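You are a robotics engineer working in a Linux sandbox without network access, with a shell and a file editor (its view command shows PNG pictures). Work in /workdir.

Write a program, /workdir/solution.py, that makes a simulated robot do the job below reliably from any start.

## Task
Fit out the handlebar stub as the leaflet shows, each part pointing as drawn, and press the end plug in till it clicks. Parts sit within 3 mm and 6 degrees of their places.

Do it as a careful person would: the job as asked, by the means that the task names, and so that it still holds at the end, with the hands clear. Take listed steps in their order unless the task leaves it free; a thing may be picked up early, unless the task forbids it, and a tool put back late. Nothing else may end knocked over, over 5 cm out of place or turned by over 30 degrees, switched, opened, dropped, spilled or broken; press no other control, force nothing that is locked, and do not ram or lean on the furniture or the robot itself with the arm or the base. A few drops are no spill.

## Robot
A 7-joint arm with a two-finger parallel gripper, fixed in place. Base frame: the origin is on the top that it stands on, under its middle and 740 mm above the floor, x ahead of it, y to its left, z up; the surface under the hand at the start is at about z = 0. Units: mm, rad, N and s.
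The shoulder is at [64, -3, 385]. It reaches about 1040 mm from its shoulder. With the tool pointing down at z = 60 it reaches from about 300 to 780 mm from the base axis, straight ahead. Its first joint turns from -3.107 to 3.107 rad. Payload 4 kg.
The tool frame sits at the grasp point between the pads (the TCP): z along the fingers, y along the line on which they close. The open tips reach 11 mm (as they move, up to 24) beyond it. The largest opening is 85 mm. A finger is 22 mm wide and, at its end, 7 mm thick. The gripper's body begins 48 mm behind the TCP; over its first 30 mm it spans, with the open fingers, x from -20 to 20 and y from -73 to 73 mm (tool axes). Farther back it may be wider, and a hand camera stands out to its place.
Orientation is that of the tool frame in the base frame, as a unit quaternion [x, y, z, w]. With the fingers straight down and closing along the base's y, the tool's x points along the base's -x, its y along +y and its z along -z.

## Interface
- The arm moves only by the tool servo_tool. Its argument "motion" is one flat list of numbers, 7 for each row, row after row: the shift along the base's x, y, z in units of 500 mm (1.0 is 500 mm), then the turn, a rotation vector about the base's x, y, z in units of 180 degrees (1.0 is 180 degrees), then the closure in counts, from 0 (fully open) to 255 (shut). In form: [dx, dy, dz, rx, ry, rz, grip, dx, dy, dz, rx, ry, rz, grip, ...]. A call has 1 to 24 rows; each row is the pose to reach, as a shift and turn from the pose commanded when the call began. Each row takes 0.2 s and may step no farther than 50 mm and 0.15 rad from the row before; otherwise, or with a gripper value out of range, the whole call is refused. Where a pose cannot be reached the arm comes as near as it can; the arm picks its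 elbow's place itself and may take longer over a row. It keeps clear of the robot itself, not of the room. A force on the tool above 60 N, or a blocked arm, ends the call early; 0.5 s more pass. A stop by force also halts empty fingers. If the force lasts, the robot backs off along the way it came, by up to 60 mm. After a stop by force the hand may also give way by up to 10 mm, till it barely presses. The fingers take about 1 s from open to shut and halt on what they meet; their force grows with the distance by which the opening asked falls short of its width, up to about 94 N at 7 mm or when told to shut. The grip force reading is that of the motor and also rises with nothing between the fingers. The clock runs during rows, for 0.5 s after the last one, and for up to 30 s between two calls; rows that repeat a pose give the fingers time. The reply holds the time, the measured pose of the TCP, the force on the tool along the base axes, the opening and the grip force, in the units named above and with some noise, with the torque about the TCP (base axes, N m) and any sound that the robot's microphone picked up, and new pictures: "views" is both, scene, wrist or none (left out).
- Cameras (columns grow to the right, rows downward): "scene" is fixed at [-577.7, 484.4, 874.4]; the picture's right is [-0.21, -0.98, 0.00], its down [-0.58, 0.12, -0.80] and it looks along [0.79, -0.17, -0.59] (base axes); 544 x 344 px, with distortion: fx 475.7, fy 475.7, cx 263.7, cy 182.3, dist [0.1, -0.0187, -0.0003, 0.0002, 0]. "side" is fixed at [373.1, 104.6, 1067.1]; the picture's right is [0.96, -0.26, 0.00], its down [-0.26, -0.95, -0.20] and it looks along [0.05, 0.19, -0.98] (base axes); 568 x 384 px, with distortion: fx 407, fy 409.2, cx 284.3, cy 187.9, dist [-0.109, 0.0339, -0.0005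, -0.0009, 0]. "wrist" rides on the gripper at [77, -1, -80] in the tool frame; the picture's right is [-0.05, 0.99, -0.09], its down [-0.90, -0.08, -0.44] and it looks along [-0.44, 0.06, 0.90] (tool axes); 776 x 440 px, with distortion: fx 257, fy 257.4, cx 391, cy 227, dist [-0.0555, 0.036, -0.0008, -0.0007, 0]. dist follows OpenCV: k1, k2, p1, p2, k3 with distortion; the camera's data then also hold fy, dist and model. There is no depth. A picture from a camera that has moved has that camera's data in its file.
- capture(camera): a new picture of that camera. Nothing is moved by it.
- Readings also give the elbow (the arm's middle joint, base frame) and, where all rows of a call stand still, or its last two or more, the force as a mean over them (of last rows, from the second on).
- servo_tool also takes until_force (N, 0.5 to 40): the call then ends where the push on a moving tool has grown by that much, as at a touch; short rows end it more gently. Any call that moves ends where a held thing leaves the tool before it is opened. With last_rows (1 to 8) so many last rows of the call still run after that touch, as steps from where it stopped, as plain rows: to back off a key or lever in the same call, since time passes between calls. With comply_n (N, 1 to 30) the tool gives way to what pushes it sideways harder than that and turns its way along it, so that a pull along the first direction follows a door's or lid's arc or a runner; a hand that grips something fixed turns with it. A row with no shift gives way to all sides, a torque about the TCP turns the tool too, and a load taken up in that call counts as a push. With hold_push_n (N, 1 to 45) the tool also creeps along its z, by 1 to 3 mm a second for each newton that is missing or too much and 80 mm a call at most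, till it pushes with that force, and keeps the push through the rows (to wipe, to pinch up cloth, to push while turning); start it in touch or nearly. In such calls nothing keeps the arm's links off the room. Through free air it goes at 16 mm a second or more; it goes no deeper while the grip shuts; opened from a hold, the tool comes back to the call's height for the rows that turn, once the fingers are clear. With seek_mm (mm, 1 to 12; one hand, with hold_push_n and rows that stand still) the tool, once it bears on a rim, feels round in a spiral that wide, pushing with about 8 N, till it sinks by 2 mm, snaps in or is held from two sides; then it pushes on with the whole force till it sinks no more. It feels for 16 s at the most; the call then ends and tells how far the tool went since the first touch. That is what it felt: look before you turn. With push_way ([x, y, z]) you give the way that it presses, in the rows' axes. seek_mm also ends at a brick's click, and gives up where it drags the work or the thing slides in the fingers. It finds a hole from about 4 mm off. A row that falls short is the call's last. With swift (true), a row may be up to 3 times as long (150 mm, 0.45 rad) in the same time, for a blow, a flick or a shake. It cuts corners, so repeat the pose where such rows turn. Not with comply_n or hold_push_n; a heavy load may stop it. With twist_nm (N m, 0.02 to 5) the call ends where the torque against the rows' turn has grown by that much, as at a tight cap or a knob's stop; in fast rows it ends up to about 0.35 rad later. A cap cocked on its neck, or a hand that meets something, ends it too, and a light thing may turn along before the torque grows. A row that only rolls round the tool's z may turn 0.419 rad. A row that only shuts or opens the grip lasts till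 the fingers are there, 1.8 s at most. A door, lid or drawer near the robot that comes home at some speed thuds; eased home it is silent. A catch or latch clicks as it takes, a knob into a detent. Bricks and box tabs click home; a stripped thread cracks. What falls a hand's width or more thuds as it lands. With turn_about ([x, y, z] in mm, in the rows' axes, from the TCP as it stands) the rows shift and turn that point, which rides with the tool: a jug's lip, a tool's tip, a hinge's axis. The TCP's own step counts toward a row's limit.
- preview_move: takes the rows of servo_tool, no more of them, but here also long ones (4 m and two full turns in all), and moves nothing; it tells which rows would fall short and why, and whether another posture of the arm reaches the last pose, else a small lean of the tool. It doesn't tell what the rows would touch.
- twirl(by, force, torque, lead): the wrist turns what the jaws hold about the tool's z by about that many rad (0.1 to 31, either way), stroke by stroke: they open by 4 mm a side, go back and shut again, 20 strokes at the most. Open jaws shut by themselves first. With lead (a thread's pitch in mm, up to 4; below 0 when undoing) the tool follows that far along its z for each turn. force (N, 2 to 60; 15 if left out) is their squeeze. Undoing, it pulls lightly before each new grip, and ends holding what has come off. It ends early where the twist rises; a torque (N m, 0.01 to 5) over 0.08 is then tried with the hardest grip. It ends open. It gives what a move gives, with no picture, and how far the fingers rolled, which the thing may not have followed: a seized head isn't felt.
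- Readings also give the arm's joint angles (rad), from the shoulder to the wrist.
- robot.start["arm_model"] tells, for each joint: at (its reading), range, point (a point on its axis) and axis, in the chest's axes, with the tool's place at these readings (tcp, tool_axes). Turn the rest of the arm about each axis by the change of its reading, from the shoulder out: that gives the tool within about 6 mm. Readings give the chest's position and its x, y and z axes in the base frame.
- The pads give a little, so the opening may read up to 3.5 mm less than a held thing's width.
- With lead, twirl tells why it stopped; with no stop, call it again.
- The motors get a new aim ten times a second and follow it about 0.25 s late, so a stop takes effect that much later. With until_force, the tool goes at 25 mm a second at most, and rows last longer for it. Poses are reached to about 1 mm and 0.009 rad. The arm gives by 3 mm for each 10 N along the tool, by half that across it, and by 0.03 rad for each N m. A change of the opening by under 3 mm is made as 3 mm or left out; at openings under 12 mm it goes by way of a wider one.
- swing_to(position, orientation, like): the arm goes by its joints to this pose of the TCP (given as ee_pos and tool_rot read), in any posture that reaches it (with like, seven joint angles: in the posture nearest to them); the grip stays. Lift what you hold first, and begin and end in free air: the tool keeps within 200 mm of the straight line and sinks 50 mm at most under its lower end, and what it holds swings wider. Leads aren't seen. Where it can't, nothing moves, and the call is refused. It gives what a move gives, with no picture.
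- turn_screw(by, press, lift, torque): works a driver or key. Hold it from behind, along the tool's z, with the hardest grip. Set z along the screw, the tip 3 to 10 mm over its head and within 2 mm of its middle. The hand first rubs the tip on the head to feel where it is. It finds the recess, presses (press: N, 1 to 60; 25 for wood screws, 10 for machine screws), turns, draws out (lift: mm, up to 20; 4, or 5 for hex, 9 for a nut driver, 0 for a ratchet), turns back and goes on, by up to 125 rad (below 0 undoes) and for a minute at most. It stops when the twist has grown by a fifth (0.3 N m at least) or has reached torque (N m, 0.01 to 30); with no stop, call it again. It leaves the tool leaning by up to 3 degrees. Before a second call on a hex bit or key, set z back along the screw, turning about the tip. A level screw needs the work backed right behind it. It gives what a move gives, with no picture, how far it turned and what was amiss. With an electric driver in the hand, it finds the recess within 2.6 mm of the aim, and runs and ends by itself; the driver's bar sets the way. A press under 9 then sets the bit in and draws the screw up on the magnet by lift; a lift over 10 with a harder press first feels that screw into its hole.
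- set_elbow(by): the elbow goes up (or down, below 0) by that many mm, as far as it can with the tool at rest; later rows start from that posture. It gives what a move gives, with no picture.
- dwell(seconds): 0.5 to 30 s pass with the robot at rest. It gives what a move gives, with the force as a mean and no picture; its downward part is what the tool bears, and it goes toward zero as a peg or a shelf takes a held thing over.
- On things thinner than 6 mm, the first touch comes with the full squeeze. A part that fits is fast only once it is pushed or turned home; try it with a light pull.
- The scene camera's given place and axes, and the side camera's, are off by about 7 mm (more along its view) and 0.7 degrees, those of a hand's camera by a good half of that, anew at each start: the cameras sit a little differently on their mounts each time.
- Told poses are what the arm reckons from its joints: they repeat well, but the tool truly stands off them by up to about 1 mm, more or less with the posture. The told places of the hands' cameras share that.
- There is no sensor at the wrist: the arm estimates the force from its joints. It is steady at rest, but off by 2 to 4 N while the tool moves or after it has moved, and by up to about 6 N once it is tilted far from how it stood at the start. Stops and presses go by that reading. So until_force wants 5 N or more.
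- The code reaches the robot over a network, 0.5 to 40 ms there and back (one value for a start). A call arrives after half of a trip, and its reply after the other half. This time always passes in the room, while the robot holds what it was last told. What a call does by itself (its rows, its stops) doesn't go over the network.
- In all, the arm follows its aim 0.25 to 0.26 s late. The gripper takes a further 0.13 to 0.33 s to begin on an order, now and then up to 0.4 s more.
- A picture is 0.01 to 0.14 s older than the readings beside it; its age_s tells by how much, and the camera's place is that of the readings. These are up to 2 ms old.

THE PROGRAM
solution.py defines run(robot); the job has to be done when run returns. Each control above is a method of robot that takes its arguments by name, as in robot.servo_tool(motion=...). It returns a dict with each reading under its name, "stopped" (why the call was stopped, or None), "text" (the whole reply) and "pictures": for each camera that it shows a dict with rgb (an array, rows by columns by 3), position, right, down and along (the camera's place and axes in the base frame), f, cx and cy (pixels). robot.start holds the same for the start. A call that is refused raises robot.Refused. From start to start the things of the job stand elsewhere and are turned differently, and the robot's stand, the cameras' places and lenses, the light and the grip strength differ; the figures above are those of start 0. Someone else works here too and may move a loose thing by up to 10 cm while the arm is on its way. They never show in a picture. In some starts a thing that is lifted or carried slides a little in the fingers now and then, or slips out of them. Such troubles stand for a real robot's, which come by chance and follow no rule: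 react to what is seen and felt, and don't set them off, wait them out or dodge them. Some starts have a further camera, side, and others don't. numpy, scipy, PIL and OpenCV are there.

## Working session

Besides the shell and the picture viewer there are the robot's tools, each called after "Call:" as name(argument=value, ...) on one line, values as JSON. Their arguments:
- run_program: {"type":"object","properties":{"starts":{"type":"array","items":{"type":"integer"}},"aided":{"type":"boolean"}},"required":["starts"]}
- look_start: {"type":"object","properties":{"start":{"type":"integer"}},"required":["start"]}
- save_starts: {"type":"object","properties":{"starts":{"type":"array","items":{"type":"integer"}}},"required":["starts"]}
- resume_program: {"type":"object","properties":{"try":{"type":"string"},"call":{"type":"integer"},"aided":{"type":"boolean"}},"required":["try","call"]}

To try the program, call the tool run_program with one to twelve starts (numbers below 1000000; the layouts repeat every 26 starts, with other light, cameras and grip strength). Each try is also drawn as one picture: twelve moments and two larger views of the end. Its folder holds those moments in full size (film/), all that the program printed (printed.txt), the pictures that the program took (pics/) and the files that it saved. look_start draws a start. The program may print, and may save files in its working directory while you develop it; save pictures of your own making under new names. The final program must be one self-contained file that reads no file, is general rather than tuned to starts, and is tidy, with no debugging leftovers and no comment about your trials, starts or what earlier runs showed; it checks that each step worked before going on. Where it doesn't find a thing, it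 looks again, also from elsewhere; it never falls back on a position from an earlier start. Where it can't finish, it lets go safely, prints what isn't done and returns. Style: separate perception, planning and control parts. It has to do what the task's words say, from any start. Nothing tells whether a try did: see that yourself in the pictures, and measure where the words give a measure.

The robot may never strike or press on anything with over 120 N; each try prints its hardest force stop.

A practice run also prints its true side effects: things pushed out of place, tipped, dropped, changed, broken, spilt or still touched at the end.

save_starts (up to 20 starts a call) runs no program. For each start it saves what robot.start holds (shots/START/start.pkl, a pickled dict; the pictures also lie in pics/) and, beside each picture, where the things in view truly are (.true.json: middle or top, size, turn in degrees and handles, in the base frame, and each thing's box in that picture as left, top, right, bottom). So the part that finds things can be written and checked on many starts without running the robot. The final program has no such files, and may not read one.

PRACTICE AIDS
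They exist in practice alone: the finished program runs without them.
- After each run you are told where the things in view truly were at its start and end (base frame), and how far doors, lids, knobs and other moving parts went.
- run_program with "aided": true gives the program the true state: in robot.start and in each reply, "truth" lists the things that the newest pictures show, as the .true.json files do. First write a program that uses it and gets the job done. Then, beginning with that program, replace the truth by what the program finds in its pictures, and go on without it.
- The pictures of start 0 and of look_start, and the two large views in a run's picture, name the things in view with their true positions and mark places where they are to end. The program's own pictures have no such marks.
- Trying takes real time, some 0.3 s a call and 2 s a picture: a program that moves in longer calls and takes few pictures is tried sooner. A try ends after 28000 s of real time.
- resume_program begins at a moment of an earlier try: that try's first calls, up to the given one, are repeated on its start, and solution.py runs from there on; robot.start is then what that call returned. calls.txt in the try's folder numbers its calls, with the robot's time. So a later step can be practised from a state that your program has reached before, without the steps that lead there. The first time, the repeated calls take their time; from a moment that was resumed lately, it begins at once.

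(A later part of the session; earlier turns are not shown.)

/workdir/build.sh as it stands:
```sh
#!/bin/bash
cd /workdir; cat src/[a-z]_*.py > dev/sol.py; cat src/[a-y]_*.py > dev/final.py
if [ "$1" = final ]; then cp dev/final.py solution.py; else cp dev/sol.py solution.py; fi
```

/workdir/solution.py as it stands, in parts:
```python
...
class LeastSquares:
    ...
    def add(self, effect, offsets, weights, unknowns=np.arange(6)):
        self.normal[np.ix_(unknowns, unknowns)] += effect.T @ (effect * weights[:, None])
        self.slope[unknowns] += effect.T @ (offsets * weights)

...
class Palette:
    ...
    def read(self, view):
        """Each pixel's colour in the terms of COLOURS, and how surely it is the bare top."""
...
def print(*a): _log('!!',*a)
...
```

```bash
cd /workdir; ./build.sh final; python - <<'E'
import ast,re,collections
src=open('solution.py').read()
tree=ast.parse(src)
words=collections.Counter(re.findall(r'[A-Za-z_]\w*',src))
names=set()
for n in ast.walk(tree):
    if isinstance(n,(ast.FunctionDef,ast.ClassDef)): names.add(n.name)
    elif isinstance(n,ast.Name) and isinstance(n.ctx,ast.Store): names.add(n.id)
    elif isinstance(n,ast.Attribute) and isinstance(n.ctx,ast.Store): names.add(n.attr)
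    elif isinstance(n,ast.alias): names.add((n.asname or n.name).split('.')[0])
print('unused',[n for n in names if words[n]<2])
print('long',[(i+1,len(l)) for i,l in enumerate(src.splitlines()) if len(l)>116])
print(len(src.splitlines()), [l for l in src.splitlines() if re.search(r'open\(|truth|pickle|print\(',l)])
E
sed -n 1,40p solution.py; md5sum solution.py; cp solution.py dev/final_v2.py; cp -r src dev/src_old9
```

```text
unused ['__matmul__', '__call__']
long []
2654 ['                print(f"Step {count}, {LEAFLET_ORDER[count - 1].name}: {setback}.")', '                print(f"Letting go: {setback}.")', '            print(f"Stopped: {setback}.")', '        print(f"Not done: {\'; \'.join(faults)}." if faults else "All parts are fitted and the plug has clicked.")']
"""Fits out the handlebar stub: shifter, brake lever, bell, lock ring, grip,
lock ring, bar end and end plug, each pointing as the leaflet draws it.

Sections: geometry, models, perception, planning, control, the job.
Lengths are in mm and angles in rad, in the robot's base frame.
"""
from copy import copy
from dataclasses import dataclass, replace
from enum import Enum
from functools import cached_property, lru_cache

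import cv2
import numpy as np
from scipy import ndimage
from scipy.spatial.transform import Rotation

# =============================================================================
# Geometry
# =============================================================================

X, Y, Z = np.eye(3)
DEG = np.pi / 180


def unit(v):
    v = np.asarray(v, float)
    return v / np.maximum(np.linalg.norm(v, axis=-1, keepdims=True), 1e-12)


def wrap(angle):
    return (angle + np.pi) % (2 * np.pi) - np.pi


def turn(vector):
    """Rotation matrix of a rotation vector."""
    return cv2.Rodrigues(np.asarray(vector, float))[0]


def turn_vector(matrix):
    return Rotation.from_matrix(matrix).as_rotvec()
c4363df8377fb91f130ba8052d8de3f6  solution.py
```

Call:
run_program(starts=[75,76,77,78])

```text
start 75: the program ran to its end; ended at 936 s after 383 calls; force stops 0; side effects: none; picture: runs/085_start75/film.png
truly, at the start (base frame, mm): gear shifter middle [636.0, 398.0, 5.0], turned -4.0 degrees; brake lever middle [514.0, 174.0, 51.0], turned -85.0 degrees; brass bell middle [464.0, 462.0, 18.0], turned -55.0 degrees; lock ring middle [382.0, 395.0, 3.0], turned -177.0 degrees; rubber grip middle [298.0, 392.0, 46.0], turned 113.0 degrees; lock ring middle [314.0, 188.0, 3.0], turned 150.0 degrees; blue bar end middle [599.0, 247.0, 10.0], turned -102.0 degrees; end plug middle [488.0, 294.0, 10.0], turned 139.0 degrees
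truly, at the end (base frame, mm): gear shifter middle [401.0, 282.0, 28.0], turned 3.0 degrees; brake lever middle [451.0, 284.0, 88.0], turned 1.0 degrees; brass bell middle [431.0, 271.0, 71.0], turned 3.0 degrees; lock ring middle [430.0, 283.0, 175.0], turned 78.0 degrees; rubber grip middle [430.0, 283.0, 121.0], turned 8.0 degrees; lock ring middle [430.0, 283.0, 68.0], turned 122.0 degrees; blue bar end middle [476.0, 285.0, 191.0], turned 1.0 degrees; end plug middle [430.0, 283.0, 204.0], turned 21.0 degrees; brass thumb nut middle [141.0, 263.0, 103.0], turned 2.0 degrees; clamping flange middle [141.0, 263.0, 90.0], turned 2.0 degrees; felt wheel middle [141.0, 263.0, 78.0], turned 2.0 degrees; worn wheel middle [141.0, 263.0, 61.0], turned 2.0 degrees; handlebar leaflet middle [549.0, 596.0, 121.0], turned 2.0 degrees
All parts are fitted and the plug has clicked.

start 76: the program ran to its end; ended at 1190 s after 473 calls; force stops 0; side effects: none; picture: runs/085_start76/film.png
truly, at the start (base frame, mm): gear shifter middle [640.0, 256.0, 3.0], turned 123.0 degrees; brake lever middle [354.0, 311.0, 52.0], turned 141.0 degrees; brass bell middle [762.0, 280.0, 17.0], turned -48.0 degrees; lock ring middle [568.0, 283.0, 1.0], turned 11.0 degrees; rubber grip middle [636.0, 192.0, 47.0], turned 0.0 degrees; lock ring middle [741.0, 183.0, 1.0], turned -127.0 degrees; blue bar end middle [446.0, 329.0, 9.0], turned -107.0 degrees; end plug middle [415.0, 225.0, 8.0], turned -45.0 degrees; brass thumb nut middle [219.0, 216.0, 100.0], turned -4.0 degrees
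truly, at the end (base frame, mm): gear shifter middle [479.0, 210.0, 27.0], turned -4.0 degrees; brake lever middle [531.0, 206.0, 91.0], turned -5.0 degrees; brass bell middle [508.0, 194.0, 73.0], turned -6.0 degrees; lock ring middle [509.0, 208.0, 183.0], turned -38.0 degrees; rubber grip middle [509.0, 208.0, 127.0], turned -157.0 degrees; lock ring middle [509.0, 208.0, 70.0], turned 69.0 degrees; blue bar end middle [558.0, 205.0, 201.0], turned -4.0 degrees; end plug middle [509.0, 208.0, 213.0], turned -2.0 degrees; brass thumb nut middle [219.0, 216.0, 100.0], turned -4.0 degrees; clamping flange middle [219.0, 216.0, 88.0], turned -4.0 degrees; felt wheel middle [219.0, 216.0, 75.0], turned -4.0 degrees; worn wheel middle [219.0, 216.0, 58.0], turned -4.0 degrees; handlebar leaflet middle [592.0, 500.0, 121.0], turned -4.0 degrees
Step 1, gear shifter: things aren't where they were.
Step 2, brake lever: it slid in the fingers.
Step 3, bell: it slid in the fingers.
All parts are fitted and the plug has clicked.

start 77: the program ran to its end; ended at 979 s after 409 calls; force stops 0; side effects: none; picture: runs/085_start77/film.png
truly, at the start (base frame, mm): gear shifter middle [558.0, 367.0, 6.0], turned -151.0 degrees; brake lever middle [202.0, 390.0, 50.0], turned 147.0 degrees; brass bell middle [549.0, 245.0, 19.0], turned 57.0 degrees; lock ring middle [369.0, 387.0, 4.0], turned 76.0 degrees; rubber grip middle [316.0, 166.0, 46.0], turned 84.0 degrees; lock ring middle [414.0, 291.0, 4.0], turned -122.0 degrees; blue bar end middle [510.0, 128.0, 11.0], turned -3.0 degrees; end plug middle [269.0, 435.0, 11.0], turned -35.0 degrees; handlebar leaflet middle [456.0, 605.0, 139.0], turned 2.0 degrees
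truly, at the end (base frame, mm): gear shifter middle [292.0, 281.0, 28.0], turned 2.0 degrees; brake lever middle [340.0, 282.0, 85.0], turned 2.0 degrees; brass bell middle [320.0, 269.0, 69.0], turned 1.0 degrees; lock ring middle [320.0, 282.0, 66.0], turned -147.0 degrees; rubber grip middle [320.0, 282.0, 117.0], turned -121.0 degrees; lock ring middle [320.0, 282.0, 169.0], turned -121.0 degrees; blue bar end middle [364.0, 283.0, 184.0], turned 1.0 degrees; end plug middle [319.0, 282.0, 196.0], turned 57.0 degrees; brass thumb nut middle [30.0, 263.0, 113.0], turned 2.0 degrees; clamping flange middle [30.0, 263.0, 100.0], turned 2.0 degrees; felt wheel middle [30.0, 263.0, 86.0], turned 2.0 degrees; worn wheel middle [30.0, 263.0, 67.0], turned 2.0 degrees; handlebar leaflet middle [456.0, 605.0, 139.0], turned 2.0 degrees
Step 5, rubber grip: it stuck on the tube.
Step 5, rubber grip: it slipped out of the fingers.
All parts are fitted and the plug has clicked.

start 78: the program ran to its end; ended at 2862 s after 1154 calls; force stops 0; side effects: none; picture: runs/085_start78/film.png
truly, at the start (base frame, mm): gear shifter middle [436.0, 219.0, 7.0], turned 64.0 degrees; brake lever middle [479.0, 441.0, 50.0], turned -68.0 degrees; brass bell middle [288.0, 412.0, 19.0], turned -139.0 degrees; lock ring middle [657.0, 321.0, 5.0], turned -64.0 degrees; rubber grip middle [143.0, 333.0, 45.0], turned 31.0 degrees; lock ring middle [538.0, 163.0, 5.0], turned 38.0 degrees; blue bar end middle [617.0, 238.0, 11.0], turned 12.0 degrees; end plug middle [382.0, 394.0, 11.0], turned -112.0 degrees; brass thumb nut middle [83.0, 282.0, 110.0], turned 6.0 degrees; clamping flange middle [83.0, 282.0, 97.0], turned 6.0 degrees; felt wheel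 middle [83.0, 282.0, 83.0], turned 6.0 degrees; worn wheel middle [83.0, 282.0, 65.0], turned 6.0 degrees; arbor shaft middle [83.0, 282.0, 62.0], turned 6.0 degrees; arbor leaflet middle [-68.0, 587.0, 136.0], turned 6.0 degrees; scrap tray middle [-51.0, 390.0, 13.0], turned -15.0 degrees
truly, at the end (base frame, mm): gear shifter middle [344.0, 317.0, 28.0], turned 7.0 degrees; brake lever middle [391.0, 323.0, 84.0], turned 7.0 degrees; brass bell middle [372.0, 308.0, 68.0], turned 5.0 degrees; lock ring middle [371.0, 320.0, 66.0], turned 137.0 degrees; rubber grip middle [371.0, 321.0, 116.0], turned -180.0 degrees; lock ring middle [371.0, 320.0, 166.0], turned 165.0 degrees; blue bar end middle [414.0, 325.0, 182.0], turned 6.0 degrees; end plug middle [317.0, 340.0, 16.0], turned -91.0 degrees
Step 3, bell: it slipped out of the fingers.
Step 3, bell: it slid in the fingers.
Step 6, lock ring: things aren't where they were.
Step 7, bar end: it slipped out of the fingers.
Step 8, end plug: it slipped out of the fingers.
Step 8, end plug: things aren't where they were.
Step 8, end plug: things aren't where they were.
Step 8, end plug: things aren't where they were.
Step 8, end plug: things aren't where they were.
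Step 8, end plug: things aren't where they were.
Step 8, end plug: things aren't where they were.
Step 8, end plug: things aren't where they were.
Step 8, end plug: it wasn't found on the top.
Step 8, end plug: it wasn't found on the top.
Step 8, end plug: it wasn't found on the top.
Stopped: too many tries failed.
Not done: the end plug isn't fitted.
```

Call:
run_program(starts=[79,80,81,82])

```text
start 79: the program ran to its end; ended at 1127 s after 449 calls; force stops 0; side effects: none; picture: runs/086_start79/film.png
truly, at the start (base frame, mm): gear shifter middle [663.0, 272.0, 1.0], turned -134.0 degrees; brake lever middle [784.0, 69.0, 48.0], turned 149.0 degrees; brass bell middle [806.0, 301.0, 14.0], turned -118.0 degrees; lock ring middle [891.0, 297.0, -1.0], turned 90.0 degrees; rubber grip middle [366.0, 122.0, 43.0], turned -175.0 degrees; lock ring middle [453.0, 122.0, -1.0], turned 29.0 degrees; blue bar end middle [636.0, 105.0, 6.0], turned 135.0 degrees; end plug middle [591.0, 349.0, 5.0], turned -20.0 degrees; brass thumb nut middle [256.0, 223.0, 107.0], turned 1.0 degrees; clamping flange middle [256.0, 223.0, 93.0], turned 1.0 degrees; felt wheel middle [256.0, 223.0, 80.0], turned 1.0 degrees; worn wheel middle [256.0, 223.0, 61.0], turned 1.0 degrees; arbor shaft middle [256.0, 223.0, 58.0], turned 1.0 degrees; arbor leaflet middle [128.0, 539.0, 118.0], turned 1.0 degrees; new wheel middle [91.0, 200.0, 3.0], turned 22.0 degrees
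truly, at the end (base frame, mm): gear shifter middle [517.0, 240.0, 24.0], turned 2.0 degrees; brake lever middle [567.0, 242.0, 85.0], turned 2.0 degrees; brass bell middle [546.0, 227.0, 68.0], turned -1.0 degrees; lock ring middle [546.0, 241.0, 174.0], turned 166.0 degrees; rubber grip middle [546.0, 241.0, 120.0], turned -8.0 degrees; lock ring middle [546.0, 241.0, 65.0], turned -149.0 degrees; blue bar end middle [593.0, 242.0, 191.0], turned 1.0 degrees; end plug middle [546.0, 241.0, 203.0], turned 12.0 degrees; brass thumb nut middle [256.0, 223.0, 107.0], turned 1.0 degrees; clamping flange middle [256.0, 223.0, 93.0], turned 1.0 degrees; felt wheel middle [256.0, 223.0, 80.0], turned 1.0 degrees; worn wheel middle [256.0, 223.0, 61.0], turned 1.0 degrees; arbor shaft middle [256.0, 223.0, 58.0], turned 1.0 degrees; handlebar leaflet middle [655.0, 546.0, 118.0], turned 1.0 degrees
Step 3, bell: it slid in the fingers.
Step 5, rubber grip: it stuck on the tube.
Step 5, rubber grip: it slipped out of the fingers.
All parts are fitted and the plug has clicked.

start 80: the program ran to its end; ended at 992 s after 398 calls; force stops 0; side effects: none; picture: runs/086_start80/film.png
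truly, at the start (base frame, mm): gear shifter middle [580.0, 274.0, -2.0], turned -47.0 degrees; brake lever middle [352.0, 162.0, 46.0], turned 43.0 degrees; brass bell middle [717.0, 334.0, 12.0], turned -171.0 degrees; lock ring middle [670.0, 104.0, -4.0], turned 131.0 degrees; rubber grip middle [336.0, 372.0, 41.0], turned -132.0 degrees; lock ring middle [496.0, 321.0, -4.0], turned -14.0 degrees; blue bar end middle [525.0, 144.0, 3.0], turned 110.0 degrees; end plug middle [246.0, 208.0, 3.0], turned -142.0 degrees; brass thumb nut middle [111.0, 275.0, 107.0], turned 4.0 degrees; clamping flange middle [111.0, 275.0, 93.0], turned 4.0 degrees; felt wheel middle [111.0, 275.0, 79.0], turned 4.0 degrees; arbor leaflet middle [-29.0, 586.0, 134.0], turned 4.0 degrees; worn wheel middle [111.0, 275.0, 60.0], turned 4.0 degrees; arbor shaft middle [111.0, 275.0, 57.0], turned 4.0 degrees; scrap tray middle [-24.0, 364.0, 4.0], turned -2.0 degrees
truly, at the end (base frame, mm): gear shifter middle [370.0, 302.0, 22.0], turned 4.0 degrees; brake lever middle [422.0, 305.0, 84.0], turned 4.0 degrees; brass bell middle [401.0, 290.0, 66.0], turned 2.0 degrees; lock ring middle [400.0, 304.0, 64.0], turned 32.0 degrees; rubber grip middle [400.0, 304.0, 119.0], turned 175.0 degrees; lock ring middle [400.0, 304.0, 174.0], turned -10.0 degrees; blue bar end middle [448.0, 306.0, 191.0], turned 3.0 degrees; end plug middle [400.0, 304.0, 204.0], turned -94.0 degrees; brass thumb nut middle [111.0, 275.0, 107.0], turned 4.0 degrees; clamping flange middle [111.0, 275.0, 93.0], turned 4.0 degrees; felt wheel middle [111.0, 275.0, 79.0], turned 4.0 degrees; worn wheel middle [111.0, 275.0, 60.0], turned 4.0 degrees; arbor shaft middle [111.0, 275.0, 57.0], turned 4.0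 degrees; handlebar leaflet middle [583.0, 604.0, 134.0], turned -2.0 degrees
Step 3, bell: things aren't where they were.
All parts are fitted and the plug has clicked.

start 81: the program ran to its end; ended at 1338 s after 530 calls; force stops 0; side effects: none; picture: runs/086_start81/film.png
truly, at the start (base frame, mm): gear shifter middle [772.0, 362.0, 2.0], turned -46.0 degrees; brake lever middle [410.0, 378.0, 51.0], turned -71.0 degrees; brass bell middle [584.0, 287.0, 16.0], turned 109.0 degrees; lock ring middle [408.0, 149.0, 0.0], turned -72.0 degrees; rubber grip middle [323.0, 273.0, 46.0], turned -124.0 degrees; lock ring middle [545.0, 207.0, 0.0], turned 40.0 degrees; blue bar end middle [623.0, 56.0, 7.0], turned 157.0 degrees; end plug middle [467.0, 348.0, 7.0], turned 11.0 degrees; brass thumb nut middle [164.0, 243.0, 108.0], turned 2.0 degrees; clamping flange middle [164.0, 243.0, 95.0], turned 2.0 degrees; felt wheel middle [164.0, 243.0, 81.0], turned 2.0 degrees; worn wheel middle [164.0, 243.0, 62.0], turned 2.0 degrees; arbor shaft middle [164.0, 243.0, 59.0], turned 2.0 degrees; arbor leaflet middle [32.0, 557.0, 125.0], turned 2.0 degrees
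truly, at the end (base frame, mm): gear shifter middle [423.0, 263.0, 26.0], turned 1.0 degrees; brake lever middle [476.0, 264.0, 90.0], turned 0.0 degrees; brass bell middle [454.0, 250.0, 72.0], turned 4.0 degrees; lock ring middle [453.0, 264.0, 69.0], turned 171.0 degrees; rubber grip middle [453.0, 264.0, 126.0], turned 68.0 degrees; lock ring middle [453.0, 264.0, 183.0], turned 57.0 degrees; blue bar end middle [502.0, 266.0, 200.0], turned 2.0 degrees; end plug middle [454.0, 264.0, 213.0], turned -123.0 degrees; brass thumb nut middle [164.0, 243.0, 108.0], turned 2.0 degrees; clamping flange middle [164.0, 243.0, 95.0], turned 2.0 degrees; felt wheel middle [164.0, 243.0, 81.0], turned 2.0 degrees; worn wheel middle [164.0, 243.0, 62.0], turned 2.0 degrees; arbor shaft middle [164.0, 243.0, 59.0], turned 2.0 degrees; handlebar leaflet middle [570.0, 555.0, 125.0], turned 4.0 degrees
Step 1, gear shifter: the fingers didn't get hold of it.
Step 1, gear shifter: the fingers didn't get hold of it.
Step 1, gear shifter: the fingers didn't get hold of it.
Step 4, lock ring: it slipped out of the fingers.
All parts are fitted and the plug has clicked.

start 82: the program ran to its end; ended at 1399 s after 560 calls; force stops 0; side effects: none; picture: runs/086_start82/film.png
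truly, at the start (base frame, mm): gear shifter middle [551.0, 324.0, 5.0], turned -109.0 degrees; brake lever middle [385.0, 304.0, 51.0], turned 75.0 degrees; brass bell middle [603.0, 76.0, 18.0], turned -151.0 degrees; lock ring middle [300.0, 197.0, 3.0], turned -68.0 degrees; rubber grip middle [667.0, 415.0, 46.0], turned -143.0 degrees; lock ring middle [670.0, 258.0, 3.0], turned 176.0 degrees; blue bar end middle [478.0, 155.0, 10.0], turned -24.0 degrees; end plug middle [326.0, 260.0, 10.0], turned -102.0 degrees; brass thumb nut middle [170.0, 249.0, 116.0], turned 4.0 degrees; clamping flange middle [170.0, 249.0, 102.0], turned 4.0 degrees; felt wheel middle [170.0, 249.0, 87.0], turned 4.0 degrees; worn wheel middle [170.0, 249.0, 68.0], turned 4.0 degrees
truly, at the end (base frame, mm): gear shifter middle [430.0, 276.0, 27.0], turned 4.0 degrees; brake lever middle [479.0, 280.0, 87.0], turned 4.0 degrees; brass bell middle [459.0, 265.0, 70.0], turned 4.0 degrees; lock ring middle [458.0, 278.0, 174.0], turned 175.0 degrees; rubber grip middle [459.0, 278.0, 121.0], turned 148.0 degrees; lock ring middle [458.0, 278.0, 68.0], turned -94.0 degrees; blue bar end middle [504.0, 281.0, 190.0], turned 4.0 degrees; end plug middle [459.0, 278.0, 202.0], turned -23.0 degrees; brass thumb nut middle [170.0, 249.0, 116.0], turned 4.0 degrees; clamping flange middle [170.0, 249.0, 102.0], turned 4.0 degrees; felt wheel middle [170.0, 249.0, 87.0], turned 4.0 degrees; worn wheel middle [170.0, 249.0, 68.0], turned 4.0 degrees; arbor shaft middle [170.0, 249.0, 65.0], turned 4.0 degrees; handlebar leaflet middle [574.0, 596.0, 122.0], turned 3.0 degrees
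Step 4, lock ring: it slipped out of the fingers.
Step 4, lock ring: things aren't where they were.
Step 4, lock ring: it slipped out of the fingers.
Step 4, lock ring: it slipped out of the fingers.
Step 5, rubber grip: it stuck on the tube.
Step 5, rubber grip: it slipped out of the fingers.
All parts are fitted and the plug has clicked.
```

View /workdir/runs/085_start78/film.png

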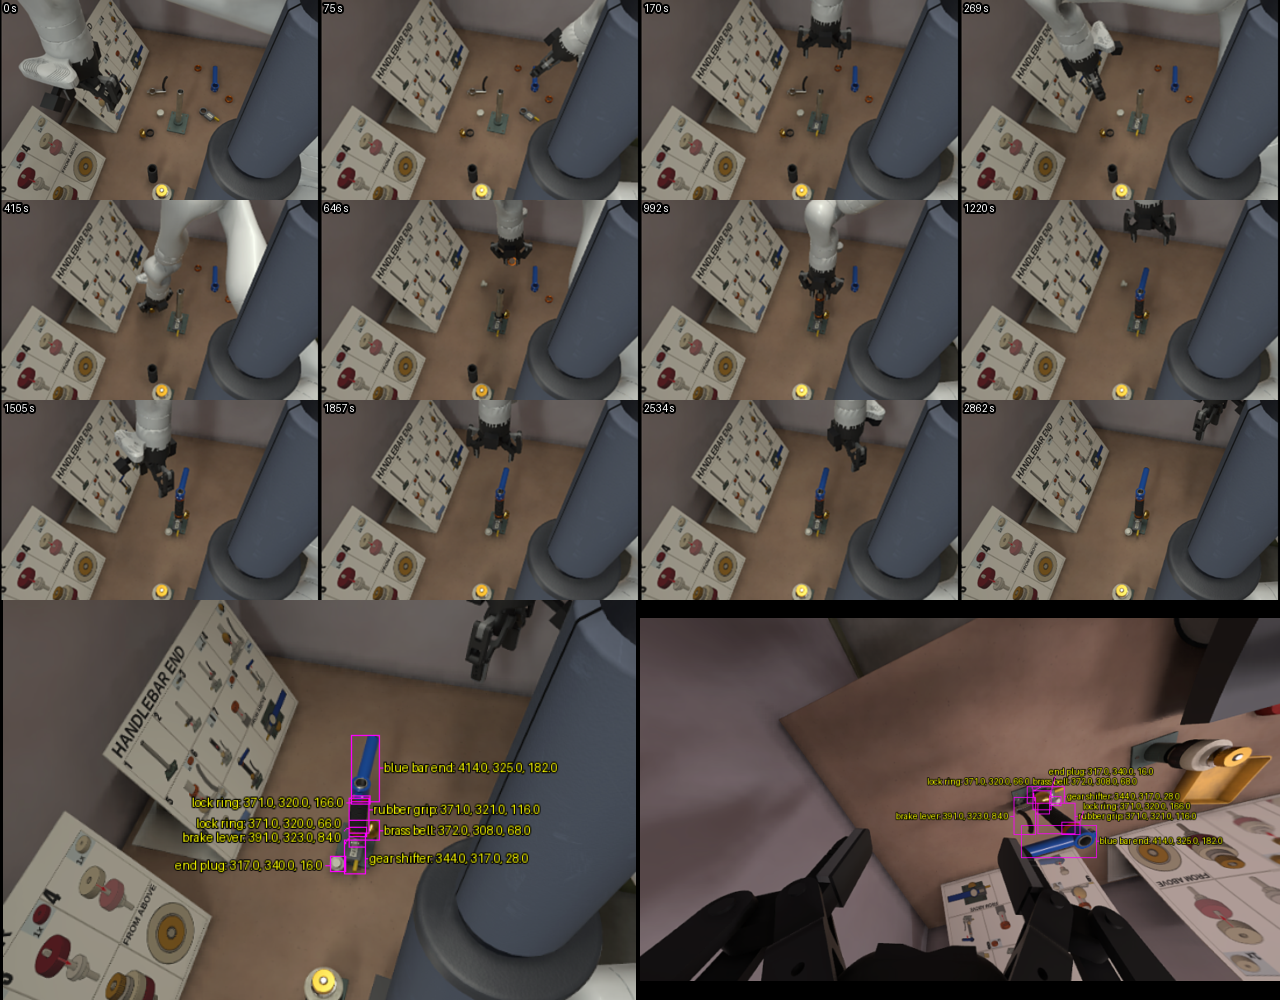

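```bash
cd /workdir; ls runs/085_start78 | head; ls runs/085_start78/pics | wc -l; ls runs/085_start78/pics | tail -5; tail -5 runs/085_start78/calls.txt | cut -c1-300; cat dev/rp.py dev/pics.py
```

```text
calls.txt
film
film.png
pics
printed.txt
solution.py
626
993_wrist.png
996_wrist.json
996_wrist.png
999_wrist.json
999_wrist.png
1150 2854.7 s swing_to
1151 2855.5 s servo_tool
1152 2858.4 s swing_to
1153 2861.4 s swing_to
1154 2862.1 s servo_tool
"""offline replay of a recorded try"""
import sys,glob,pickle,importlib.util; sys.path.insert(0,'/workdir/dev')
import numpy as np, cv2
from u import mont,show
def rundir(r):
    return sorted(glob.glob(f'/workdir/runs/*_start{r}'))[-1] if str(r).isdigit() else '/workdir/runs/'+r
def module(path):
    sp=importlib.util.spec_from_file_location('m'+str(abs(hash(path))),path); m=importlib.util.module_from_spec(sp); sys.modules[sp.name]=m; sp.loader.exec_module(m); return m
def full(r):
    r=dict(r); r['pictures']={k:dict(p,rgb=cv2.imdecode(p['rgb'],1)) for k,p in r['pictures'].items()}; return r
class End(BaseException): pass
class Replay:
    class Refused(Exception): pass
    def __init__(s,rec,upto): s.rec=rec; s.i=0; s.upto=upto; s.start=full(rec[0][2])
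    def __getattr__(s,name):
        def f(**k):
            s.i+=1
            if s.i>s.upto or s.i>=len(s.rec): raise End
            n,kk,r=s.rec[s.i]; assert n==name,(s.i,n,name)
            if isinstance(r,str): raise s.Refused(r)
            return full(r)
        return f
def replay(r,upto=1e9,new=False):
    d=rundir(r); M=module('/workdir/dev/sol.py' if new else d+'/solution.py'); rec=pickle.load(open(d+'/rec.pkl','rb'))
    job=M.Job(M._Proxy(Replay(rec,upto)))
    try: job.run()
    except End: pass
    return M,job
def cached(M,s):
    D=pickle.load(open(f'/tmp/sc{s}.pkl','rb')); job=M.Job(type('R',(),{'start':D['start']})); B=lambda sh,a:M.Body(sh,M.Pose(*a[:2]),a[2])
    sc=job.scene=M.Scene.__new__(M.Scene); sc.stub=B(M.STUB,D['stub']); sc.parts=[M.Part(k,B(k.shape,a)) for k,a in zip(M.LEAFLET_ORDER,D['parts'])]; sc.stack=[]; sc.lost_at=[]
    sc.relief=M.Relief(D['foot']); sc.relief.free=D['free']; job.hand=M.Hand(M.Pose(*D['cam'])); return job
"""pics.py run n1 n2 ... : montage of the wrist pictures of these calls (cropped unless FULL)"""
from rp import *
import os
rec=[r for r in pickle.load(open(rundir(sys.argv[1])+'/rec.pkl','rb')) if not isinstance(r[2],str)]
ims=[]
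for n in map(int,sys.argv[2:]):
    while 'wrist' not in rec[n][2]['pictures']: n-=1
    im=full(rec[n][2])['pictures']['wrist']['rgb']; im=(255*(im/255.)**float(os.environ.get('G',0.6))).astype(np.uint8)
    im=cv2.resize(im,(582,330)) if os.environ.get('FULL') else cv2.resize(im[130:390,270:530],(440,440),interpolation=cv2.INTER_CUBIC)
    cv2.putText(im,str(n),(4,16),0,0.6,(255,255,0),2); ims.append(im)
show('a.jpg',mont(ims,3 if os.environ.get('FULL') else min(4,len(ims))))
```

```bash
cd /workdir; cat src/c_vision.py src/d_find.py src/e_relief.py; cat runs/085_start78/pics/999_wrist.json
```

```text
# =============================================================================
# Perception: pictures, and fitting shapes to their edges
# =============================================================================

def sample(image, pixels):
    """The image's values at an array of (column, row) positions."""
    flat_list = np.ascontiguousarray(pixels, np.float32).reshape(-1, 2)
    count = len(flat_list)
    padded = np.zeros((count // 1024 + 1, 1024, 2), np.float32)
    padded.reshape(-1, 2)[:count] = flat_list
    values = cv2.remap(image, padded, None, cv2.INTER_LINEAR, borderMode=cv2.BORDER_REPLICATE)
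    return values.reshape(-1, *image.shape[2:])[:count].reshape(pixels.shape[:-1] + image.shape[2:])


class Mount:
    """How far a camera truly sits from its told place, along and round its own axes."""

    def __init__(self):
        self.error = np.zeros(6)

    @property
    def pose(self):
        return Pose(turn(self.error[3:]), self.error[:3])


class View:
    """A picture with its camera's data, and the hand as it stood in it."""

    def __init__(self, picture, mount, hand=None):
        self.rgb = np.ascontiguousarray(picture["rgb"], np.uint8)
        axes = np.transpose([picture["right"], picture["down"], picture["along"]])
        self.told = Pose(Rotation.from_matrix(axes).as_matrix(), picture["position"])
        self.focus = np.array([picture["f"], picture.get("fy", picture["f"])])
        self.centre = np.array([picture["cx"], picture["cy"]])
        self.lens = np.array(picture.get("dist", np.zeros(5)), float)
        self.mount, self.hand = mount, hand

    @property
    def pose(self):
        return self.told @ self.mount.pose

    def project(self, points):
        q = self.pose.local(points)
        depth = np.maximum(q[..., 2], 1.0)
        x, y = q[..., 0] / depth, q[..., 1] / depth
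        k1, k2, p1, p2, k3 = self.lens
        r = np.minimum(x * x + y * y, 8.0)
        gain = np.maximum(1 + r * (k1 + r * (k2 + r * k3)), 0.7)
        skew = np.where(r < 8.0, 2 * (p1 * y + p2 * x), 0)
        bent = np.stack([x * (gain + skew) + p2 * r, y * (gain + skew) + p1 * r], -1)
        return bent * self.focus + self.centre

    def contains(self, pixels, margin=2):
        rows, columns = self.rgb.shape[:2]
        return ((pixels[..., 0] > margin) & (pixels[..., 0] < columns - 1 - margin)
                & (pixels[..., 1] > margin) & (pixels[..., 1] < rows - 1 - margin))

    def shows(self, points, screens=()):
        """Which points lie in the picture, hidden by neither the hand nor a screen."""
        seen = self.contains(self.project(points), 4)
        for screen in [self.hand, *screens]:
            seen[seen] = ~screen.hides(points[seen], self.pose.p)
        return seen

    def mask(self, bodies):
        """The pixels that the hand and the bodies cover."""
        covered = np.zeros(self.rgb.shape[:2], np.uint8)
        for body in [self.hand, *bodies]:
            for solid in body.shape.solids:
                corners = np.clip(self.project(body.point(solid.corners)), -9000, 9000)
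                cv2.fillConvexPoly(covered, cv2.convexHull(np.int32(corners)), 1)
        return cv2.dilate(covered, np.ones((5, 5)), borderValue=1) > 0

    @cached_property
    def tone(self):
        return cv2.GaussianBlur(self.rgb.astype(np.float32), (0, 0), 0.6)

    @cached_property
    def grain(self):
        """The usual change of tone from pixel to pixel where there is no edge."""
        return float(np.median(np.linalg.norm(np.diff(self.tone[::4], axis=1), axis=2)))


@dataclass
class Outline:
    """The edges of a body that one view shows, to be matched with the picture."""

    view: View
    points: np.ndarray
    directions: np.ndarray

    def trace(self, body):
        """The edge points in the room and the picture, their normals and weights."""
        world = body.point(self.points)
        pixels = self.view.project(world)
        along = self.view.project(body.point(self.points + 0.1 * self.directions)) - pixels
        weights = np.minimum(np.linalg.norm(along, axis=1) * 10, 1)
        return world, pixels, unit(along)[:, ::-1] * (1, -1), weights

    def edges_near(self, pixels, normals, reach):
        """Offsets along the normals, and how surely the picture has an edge at each."""
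        steps = np.arange(-np.ceil(reach) - 1, np.ceil(reach) + 1.1, 0.5)
        line = pixels[:, None] + steps[:, None] * normals[:, None]
        aside = normals[:, None, ::-1] * (1, -1)
        left, middle, right = (sample(self.view.tone, line + k * aside) for k in (-1, 0, 1))
        mean = (left + middle + right) / 3
        across = np.linalg.norm(mean[:, 2:] - mean[:, :-2], axis=2)
        along = np.linalg.norm(right - left, axis=2)[:, 2:-2] / 2
        before, here, after = across[:, :-2], across[:, 1:-1], across[:, 2:]
        peak = (here > before) & (here >= after)
        fine = 0.25 * (after - before) / np.maximum(2 * here - before - after, 1e-9)
        floor = 1.8 * self.view.grain + 0.5 + 0.03 * mean[:, 2:-2].mean(2)
        sure = (here ** 2 / (here ** 2 + 2 * along ** 2 + floor ** 2)) ** 2
        return steps[2:-2] + fine * peak, sure * peak

    def match(self, body, blur):
        """Points, their pull in px per mm of shift, the offsets found and weights."""
        world, pixels, normals, weights = self.trace(body)
        pull = np.stack([((self.view.project(world + 0.1 * e) - pixels) * normals).sum(1)
                         for e in (X, Y, Z)], 1) * 10
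        offsets, sure = self.edges_near(pixels, normals, 2.5 * blur)
        votes = sure * np.exp(-0.5 * (offsets / blur) ** 2)
        total = votes.sum(1) + 1e-9
        return world, pull, (votes * offsets).sum(1) / total, weights * total / (total + 0.2)

    def support(self, body):
        """How much of the outline lies on edges of the picture, and how much there is."""
        _, pixels, normals, weights = self.trace(body)
        offsets, sure = self.edges_near(pixels, normals, 2.5)
        return (sure * np.exp(-0.5 * offsets ** 2)).max(1) @ weights, weights.sum()


def outlines_of(body, views, screens):
    found = []
    for view in views:
        pixel = np.linalg.norm(body.middle - view.pose.p) / view.focus[0]
        points, directions = body.shape.edges(body.own(view.pose.p), 1.5 if pixel < 0.9 else 2.5)
        seen = view.shows(body.point(points), screens)
        if seen.sum() > 12:
            found.append(Outline(view, points[seen], directions[seen]))
    return found


def pad_outline(view):
    return Outline(view, *np.hsplit(OPEN_PAD_EDGES, 2))


def support(body, views, screens=()):
    """The share of the body's outline that the pictures bear out."""
    sums = np.sum([(0, 5)] + [o.support(body) for o in outlines_of(body, views, screens)], 0)
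    return sums[0] / sums[1]


class LeastSquares:
    """Weighted equations for unknowns that are expected within a leeway of some values."""

    def __init__(self, leeway, expected):
        self.normal = np.diag(2 / np.maximum(leeway, 1e-6) ** 2)
        self.slope = self.normal @ expected

    def add(self, effect, offsets, weights, unknowns=np.arange(6)):
        self.normal[np.ix_(unknowns, unknowns)] += effect.T @ (effect * weights[:, None])
        self.slope[unknowns] += effect.T @ (offsets * weights)

    def solve(self):
        return np.linalg.solve(self.normal, self.slope)


def refine(body, views, leeway, blurs, screens=(), frame=None):
    """Moves the body onto the edges in the pictures. The leeway tells how far it may
    be off along and round the axes of the frame, the blurs (px) how far edges attract."""
    frame = frame or Pose(p=body.middle)
    first, change = body.pose, np.zeros(6)
    for blur in blurs:
        outlines = outlines_of(body, views, screens)
        for _ in range(3):
            equations = LeastSquares(leeway, -change)
            for outline in outlines:
                world, pull, *found = outline.match(body, blur)
                twist = np.cross(world - frame(change[:3]), pull)
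                equations.add(np.hstack([pull @ frame.R, twist @ frame.R]), *found)
            change += equations.solve()
            shift, spin = change.reshape(2, 3) @ frame.R.T
            body = body.at(first.turned(turn(spin), frame.p).shifted(shift))
    return body


def camera_effect(view, world, pull):
    """How matched points move in the picture as the camera shifts and turns on its mount."""
    return np.hstack([-pull @ view.pose.R, np.cross(view.pose.p - world, pull) @ view.pose.R])


def calibrate(bodies, views, blurs):
    """Fits the camera's mount to the open fingers and to bodies that stand on one top,
    and with it the bodies' places and their common size."""
    mount, count = views[0].mount, 3 * len(bodies) + 8
    leeway = np.array([10, 10, 0.2] * len(bodies) + [10, 0.1, 4, 4, 5] + [0.3 * DEG] * 3)
    for blur in blurs:
        outlines = [outlines_of(b, views, [o for o in bodies if o is not b]) for b in bodies]
        for _ in range(3):
            equations = LeastSquares(leeway, np.r_[np.zeros(count - 6), -mount.error])
            for view in views:
                world, pull, *found = pad_outline(view).match(view.hand, blur)
                equations.add(camera_effect(view, world, pull), *found, np.r_[-6:0])
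            for i, body in enumerate(bodies):
                for outline in outlines[i]:
                    world, pull, *found = outline.match(body, blur)
                    lever = world - body.pose.p
                    effect = np.column_stack([
                        pull[:, :2], np.cross(lever, pull)[:, 2], pull[:, 2], (lever * pull).sum(1),
                        camera_effect(outline.view, world, pull)])
                    equations.add(effect, *found, np.r_[3 * i:3 * i + 3, -8:0])
            step = equations.solve()
            rise, growth = step[-8:-6]
            bodies = [Body(b.shape, Pose(turn(Z * yaw) @ b.pose.R, b.pose.p + (x, y, rise)),
                           b.scale * (1 + growth))
                      for b, (x, y, yaw) in zip(bodies, step[:-8].reshape(-1, 3))]
            mount.error += step[-6:]
    return bodies


def calibrate_on_fingers(views):
    """A first fit of the camera's mount, which may be far off in any direction."""
    mount, views, tries = views[0].mount, views[::1 + len(views) // 3], []
    for shift in lattice((-11, -5.5, 0, 5.5, 11), (-11, -5.5, 0, 5.5, 11), (-15, 0, 15)).reshape(-1, 3):
        mount.error = np.append(shift, np.zeros(3))
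        calibrate([], views, (9, 6, 4, 2.5, 1.5))
        tries.append((sum(pad_outline(v).support(v.hand)[0] for v in views), mount.error))
    mount.error = max(tries, key=lambda result: result[0])[1]


# =============================================================================
# Perception: finding things by their colours
# =============================================================================

ALL_YAWS = np.arange(0, 360, 15) * DEG


def spot_stub_feet(views):
    """Places where a teal plate stands out from a warmer top, the likeliest first."""
    pitch = 6.0
    span = np.arange(-840, 841, pitch)
    places = lattice(span, span, [3.0])[:, :, 0]
    offsets = lattice(*[np.arange(-15, 16) * pitch] * 2)
    radius = np.linalg.norm(offsets, axis=2)
    sector = np.floor(np.arctan2(offsets[..., 1], offsets[..., 0]) / (np.pi / 3)) % 6
    masks = [radius < 38] + [(radius > 64) & (radius < 90) & (sector == k) for k in range(6)]
    total, count = 0, 0.3
    for view in views:
        pixels = view.project(places)
        red, green, blue = np.moveaxis(np.log(sample(view.tone, pixels) + 8), 2, 0)
        teal = np.clip(green - red - 2 * np.maximum(blue - green - 0.2, 0), -0.3, 0.4)
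        means = [cv2.filter2D(teal, -1, (m / m.sum()).astype(np.float32)) for m in masks]
        seen = view.contains(pixels, 8)
        total += seen * np.tanh(np.maximum(means[0] - np.sort(means[1:], 0)[-2], 0) / 0.2)
        count += seen
    score = total / count * (np.abs(np.linalg.norm(places, axis=2) - 540) < 280)
    peaks = (score == ndimage.maximum_filter(score, 25)) & (score > 0.12)
    return places[peaks][np.argsort(-score[peaks])]


def tints(tone):
    logs = np.log(tone + 8)
    return np.stack([logs[..., 0] - logs[..., 1], logs[..., 2] - logs[..., 1], logs.max(-1)], -1)


class Palette:
    """How the hand's camera sees the top and white paper, and so all other colours."""

    def __init__(self, views, stub_foot):
        around = stub_foot + np.vstack([circle_samples(r, 0, 5)[:, :3] for r in (75, 100, 125)])
        self.top = np.median(np.vstack([tints(sample(v.tone, v.project(around[v.shows(around)])))
                                        for v in views]), 0)
        others = np.vstack([tints(v.tone[::4, ::4]).reshape(-1, 3) for v in views])
        others = others[(np.linalg.norm((others - self.top)[:, :2], axis=1) > 0.1)
                        & (others[:, 2] < np.log(250))]
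        self.white = np.median(others[others[:, 2] > np.percentile(others[:, 2], 75)], 0)

    @lru_cache(12)
    def read(self, view):
        """Each pixel's colour in the terms of COLOURS, and how surely it is the bare top."""
        colour = tints(view.tone)
        unlike = cv2.GaussianBlur(colour - self.top, (0, 0), 0.8)[..., :2] / np.float32((0.07, 0.1))
        bare = 1 / (1 + (unlike ** 2).sum(2) ** 3)
        weight = bare * (colour[..., 2] > self.top[2] - 0.9)
        light, amount = (cv2.blur(cv2.blur(layer, (61, 61)), (61, 61))
                         for layer in (weight * colour[..., 2], weight))
        colour[..., :2] -= self.white[:2]
        colour[..., 2] = np.maximum(colour[..., 2] - (light + 0.01 * self.top[2]) / (amount + 0.01), -1.5)
        return colour, bare / (1 + ((colour[..., 2] + 0.13) / 0.45) ** 8)

    def bulk(self, view, width):
        """The pixels of things that are wider than this in every way."""
        radius = width / 2 * view.focus[0] / max(view.pose.p[2], 100)
        covered = np.uint8(cv2.blur(self.read(view)[1], (9, 9)) < 0.7)
        depth = cv2.distanceTransform(covered, cv2.DIST_L2, 5)
        return cv2.distanceTransform(np.uint8(depth < radius), cv2.DIST_L2, 5) < radius + 2

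    @lru_cache(40)
    def evidence(self, view, name):
        """Per pixel: 1 where it has the named colour, -1 where it is the bare top.
        A vivid colour may be any amount more vivid; steel and white may mirror the top."""
        colour, bare = self.read(view)
        usual, spread = np.float32(COLOURS[name])
        if np.hypot(*usual[:2]) > 0.5:
            vividness = np.maximum(colour[..., :2] @ usual[:2] / (usual[:2] @ usual[:2]), 1)
            colour = colour / vividness[..., None] ** np.float32((0.5, 1, 0))
        likeness = np.minimum(2 * np.exp(-0.5 * (((colour - usual) / spread) ** 2).sum(2)), 1)
        return (1 - bare) * (1.3 * likeness - 0.3) - bare * (0.3 if name in ("steel", "white") else 1)


class Search:
    """Looks for one shape in some views, beside bodies that are known. If it stands
    alone on the top, these and all bulky things are left out of the pictures."""

    def __init__(self, shape, scale, views, palette, known=(), alone=True):
        self.shape, self.scale, self.views, self.known = shape, scale, views, known
        width = np.ptp(shape.corners, axis=0).min() + 40
        self.open = [np.float32(~(view.mask(known) | palette.bulk(view, width) if alone else view.mask([])))
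                     for view in views]
        self.evidence = [{name: palette.evidence(view, name) * unmasked for name in shape.paint}
                         for view, unmasked in zip(views, self.open)]

    def seeds(self, places, allowed, count):
        """Those of a grid of places round which the shape's colours gather most."""
        seen = sum(sample(o, v.project(places)) for v, o in zip(self.views, self.open))
        pitch, score = places[1, 0, 0] - places[0, 0, 0], 1.0 * (allowed & (seen > 1.5))
        for name in self.shape.paint:
            total = sum(sample(e[name], v.project(places)) for v, e in zip(self.views, self.evidence))
            score *= 0.01 + ndimage.gaussian_filter(np.maximum(total / (seen + len(self.views) / 2), 0), 12 / pitch)
        peaks = (score == ndimage.maximum_filter(score, round(40 / pitch))) & (score > score.max() / 5)
        return places[peaks][np.argsort(-score[peaks])[:count]]

    def weigh(self, turns, middles, stride):
        """The colours' evidence for each place of the middle and each turn."""
        total, centre = np.zeros((len(middles), len(turns))), middles.mean(0)
        for view, evidence in zip(self.views, self.evidence):
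            shifts = np.float32(view.project(middles) - view.project(centre))
            for name, (points, normals) in self.shape.paint.items():
                facing = np.float32(unit(view.pose.p - centre) @ turns @ normals[::stride].T)
                arms = (points[::stride] - self.shape.middle) * self.scale
                pixels = np.float32(view.project(centre + arms @ turns.transpose(0, 2, 1)))
                for k, shown in enumerate(facing > 0.05):
                    found = sample(evidence[name], pixels[k, shown] + shifts[:, None])
                    total[:, k] += found @ facing[k, shown]
        return total

    def weighed_bodies(self, seed, level, rests, stride):
        """Bodies that lie on the top near a seed, each after its colours' evidence."""
        reach = 4 * round(np.clip(np.ptp(self.shape.corners, axis=0).max() / 9, 3, 12))
        span, found = np.arange(-reach, reach + 1, 4), []
        for rest in rests:
            turns = np.array([turn(Z * yaw) @ rest for yaw in ALL_YAWS])
            height = level + 0.3 + self.shape.standing_height(rest[2]) * self.scale
            middles = lattice(seed[0] + span, seed[1] + span, [height]).reshape(-1, 3)
            total = self.weigh(turns, middles, stride)
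            best = total.max(0)
            for k in np.flatnonzero(best >= ndimage.maximum_filter(best, 7, mode="wrap")):
                origin = middles[total[:, k].argmax()] - turns[k] @ self.shape.middle * self.scale
                found.append((best[k], Body(self.shape, Pose(turns[k], origin), self.scale)))
        return sorted(found, key=lambda guess: -guess[0])

    def guesses(self, seeds, level, rests, count, stride=1):
        """Up to so many bodies on the top near each seed, where the colours speak for them."""
        found = [guess for seed in seeds for guess in self.weighed_bodies(seed, level, rests, stride)[:count]]
        most = max((total for total, _ in found), default=0)
        return [body for total, body in found if total > 0.45 * abs(most)]

    def colour_share(self, body):
        """How much of what the views show of the body has its colours."""
        total, bound = 0, 3
        for view, evidence, unmasked in zip(self.views, self.evidence, self.open):
            eye = unit(view.pose.p - body.middle) @ body.pose.R
            for name, (points, normals) in self.shape.paint.items():
                points = body.point(points)
                weights = np.maximum(normals @ eye, 0) * view.shows(points, self.known)
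                total += sample(evidence[name], view.project(points)) @ weights
                bound += sample(unmasked, view.project(points)) @ weights
        return total / bound

    def merit(self, body):
        """How well colours and edges bear the body out, from 0 to 1."""
        return np.sqrt(max(self.colour_share(body), 0) * support(body, self.views, self.known))

    def best(self, bodies, least):
        """The body of the highest merit, or None if that is too low."""
        merits = [self.merit(body) for body in bodies]
        return bodies[np.argmax(merits)] if max(merits, default=0) > least else None


class Relief:
    """A height map round the stub. Room is free where the bare top was seen through it."""

    PITCH, LAYER, SLOPE = 6, 10, 3

    def __init__(self, stub_foot):
        span = np.arange(-540, 541, self.PITCH)
        self.cells = lattice(span, span, np.arange(0, 300, self.LAYER)) + stub_foot
        self.places = self.cells[:, :, 0]
        self.free = np.zeros(self.cells.shape[:3], bool)
        self.nearby = np.linalg.norm(self.places - stub_foot, axis=2) < 430

    def carve(self, view, palette):
        bare = ndimage.binary_opening((palette.read(view)[1] > 0.5) & ~view.mask([]), iterations=2)
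        patches = ndimage.label(bare)[0]
        bare &= np.bincount(patches.ravel())[patches] > 2500
        unknown = ~self.free[:, :, 0]
        self.free[unknown] |= sample(np.float32(bare), view.project(self.cells[unknown])) > 0.9

    def index(self, points):
        steps = np.rint((points[..., :2] - self.places[0, 0, :2]) / self.PITCH).astype(int)
        return tuple(np.moveaxis(np.clip(steps, 0, len(self.places) - 1), -1, 0))

    def depth_in(self, region):
        return ndimage.distance_transform_edt(region, self.PITCH)

    @property
    def top(self):
        """Where the top is, with the small things that stand on it."""
        return self.depth_in(self.depth_in(~self.free[:, :, 0]) < 75) > 75

    def heights(self, bodies):
        """How high all but the given bodies may rise. Large things nearby slope away
        like the leaflet; farther off they may be walls."""
        clear = ndimage.minimum_filter1d(self.free, 5, origin=-2, mode="nearest")
        heights = np.where(clear.any(2), clear.argmax(2) * self.LAYER, 600.0) * ~self.free[:, :, 0]
        ramp = 12 + self.SLOPE * self.depth_in(~self.top)
        heights = np.where(~self.top & self.nearby, np.minimum(heights, ramp), heights)
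        others = np.ones(heights.shape, bool)
        for body in bodies:
            others[self.index(body.skin)] = False
        heights[self.depth_in(others) < 13] = 0
        heights *= ndimage.binary_opening(heights > 0, np.ones((4, 4)))
        return np.where(heights > 0, heights + self.places[0, 0, 2], -np.inf)
{"position": [710.8, 372.0, 414.4], "right": [-0.0517, -0.9986, 0.0087], "down": [-0.9128, 0.0507, 0.4053], "along": [-0.4052, 0.013, -0.9142], "f": 203.5, "cx": 374.9, "cy": 228.8, "fy": 203.2, "dist": [-0.0233, 0.0119, 0.0009, 0.0005, 0], "model": "radial", "age_s": 0.053}
```

```bash
cd /workdir; python - <<'E'
import glob,re
P={int(re.findall(r'(\d+)_wrist',f)[0]) for f in glob.glob('runs/085_start78/pics/*_wrist.png')}
s=''
for l in open('runs/085_start78/calls.txt'):
    w=l.split()
    if not w[0].isdigit(): continue
    n=int(w[0])
    s+=(f' [{n}:{float(w[1]):.0f}]' if n in P else 'S' if 'swing' in w[3] else '.')
print(s[:400]); i=s.find(':12'); print(s[s.find(':130')-200:])
E
```

```text
.S [3:5]SS. [7:18]SS.S [12:25]S. [15:32].S [18:35]S [20:38]S. [23:45]. [25:48].S [28:77]. [30:79].. [33:86].... [38:94].. [41:110]. [43:121].. [46:126]..........SS.S [61:163]S [63:166]SS. [67:178]SS....... [77:200].... [82:214]... [86:220]...... [93:237]. [95:243]S. [98:248]S [100:254].SS.S... [109:275]. [111:280].. [114:284]........ [123:308]SSS. [128:322]SS [131:328]SS.. [136:342]S [138:348]S [1
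472:1174]. [474:1176]. [476:1178]....... [484:1192].SS [488:1201].S [491:1209].SSS.. [498:1230].. [501:1237].. [504:1242].. [507:1250]........ [516:1277]S [518:1283]S [520:1289].. [523:1292]..... [529:1303]. [531:1306].. [534:1315].SSSS [540:1330]SSS [544:1339]SS [547:1347].SSSS. [554:1368]S [556:1372]S [558:1378]. [560:1381]S.SSSS [567:1408]..........SS [580:1434]S [582:1440]. [584:1443]S [586:1447]SS.SSSS... [597:1480]... [601:1488].. [604:1495]SS.SS. [611:1511]S. [614:1518]S. [617:1534]SS [620:1543]...... [627:1554]. [629:1557]. [631:1564]S [633:1570].SS.S [639:1583].S [642:1589].S [645:1605]SS [648:1613]...... [655:1625]. [657:1630]. [659:1635]S [661:1638]SS.S [666:1651].SS [670:1658]SS [673:1676]S. [676:1682]...... [683:1693]. [685:1700]S [687:1706]. [689:1709]S.SS [694:1719]SS [697:1726]SS [700:1745]S.. [704:1752]...... [711:1767]. [713:1772]S [715:1775]S [717:1781].SS. [722:1791]S. [725:1808]SS [728:1817].. [731:1821]....... [739:1838]S [741:1844]. [743:1848]S [745:1851]SS.S [750:1863].. [753:1871]SS [756:1881]S. [759:1888].S.S.S [766:1899]S [768:1901]S [770:1906]S. [773:1911]..SS [778:1927]SS [781:1935]SS [784:1942]SS [787:1948]SS..SS [794:1968]S [796:1974]. [798:1978]S [800:1982]SS.S [805:1994].. [808:2001]SSS [812:2010]SS [815:2017]SS..SS [822:2036]S [824:2043]. [826:2047]S [828:2050]S [830:2056]. [832:2060]S [834:2063]. [836:2070]S [838:2076]SS.SS. [845:2093]S. [848:2099]S. [851:2106]SS [854:2116]SS.SS.S [862:2135].S [865:2142].. [868:2149]SS [871:2160]S.SSS [877:2173]SS [880:2180].S [883:2192]SS.SS. [890:2209]S. [893:2216]S. [896:2223]SSS [900:2237]S.S.S. [907:2250].S [910:2254]S. [913:2260].S [916:2264]S..SSS [923:2286]S. [926:2293]S. [929:2300]S. [932:2306]S..SSS [939:2326]S.SS [944:2339]S. [947:2345]S..SS [953:2362]SS [956:2369]SS [959:2376]SS [962:2382]SS..SS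 [969:2400]S [971:2404]S [973:2409]. [975:2413]S [977:2417]. [979:2423]S [981:2429]S [983:2436]. [985:2440]S.SS.SS [993:2456].S [996:2466]SS [999:2476].S [1002:2483].SS.SS [1009:2496].SSS [1014:2513]S. [1017:2520]SS.SS. [1024:2540]SS [1027:2550]S. [1030:2557]S. [1033:2564]S.SS. [1039:2577]SSS [1043:2591]S. [1046:2597].S.S.S [1053:2608]S. [1056:2614].S [1059:2618]S. [1062:2627]SSSSS. [1069:2648]S. [1072:2654]S. [1075:2661]S. [1078:2668]SSSSS. [1085:2688]SSS [1089:2702]..S [1093:2712]SSS.S [1099:2728].S [1102:2735].S [1105:2741].. [1108:2749]SSSS.S [1115:2768]. [1117:2772]S [1119:2775]S [1121:2781]. [1123:2785]S [1125:2792]S [1127:2798]S [1129:2802]S [1131:2808].SS.SS [1138:2822].S [1141:2832]SS [1144:2842].S [1147:2848].SS.SS.
```

Call:
save_starts(starts=[78,81])

```text
shots/78: start.pkl, pics/000_scene.true.json, pics/000_wrist.true.json, pics/000_side.true.json
shots/81: start.pkl, pics/000_scene.true.json, pics/000_wrist.true.json, pics/000_side.true.json
```

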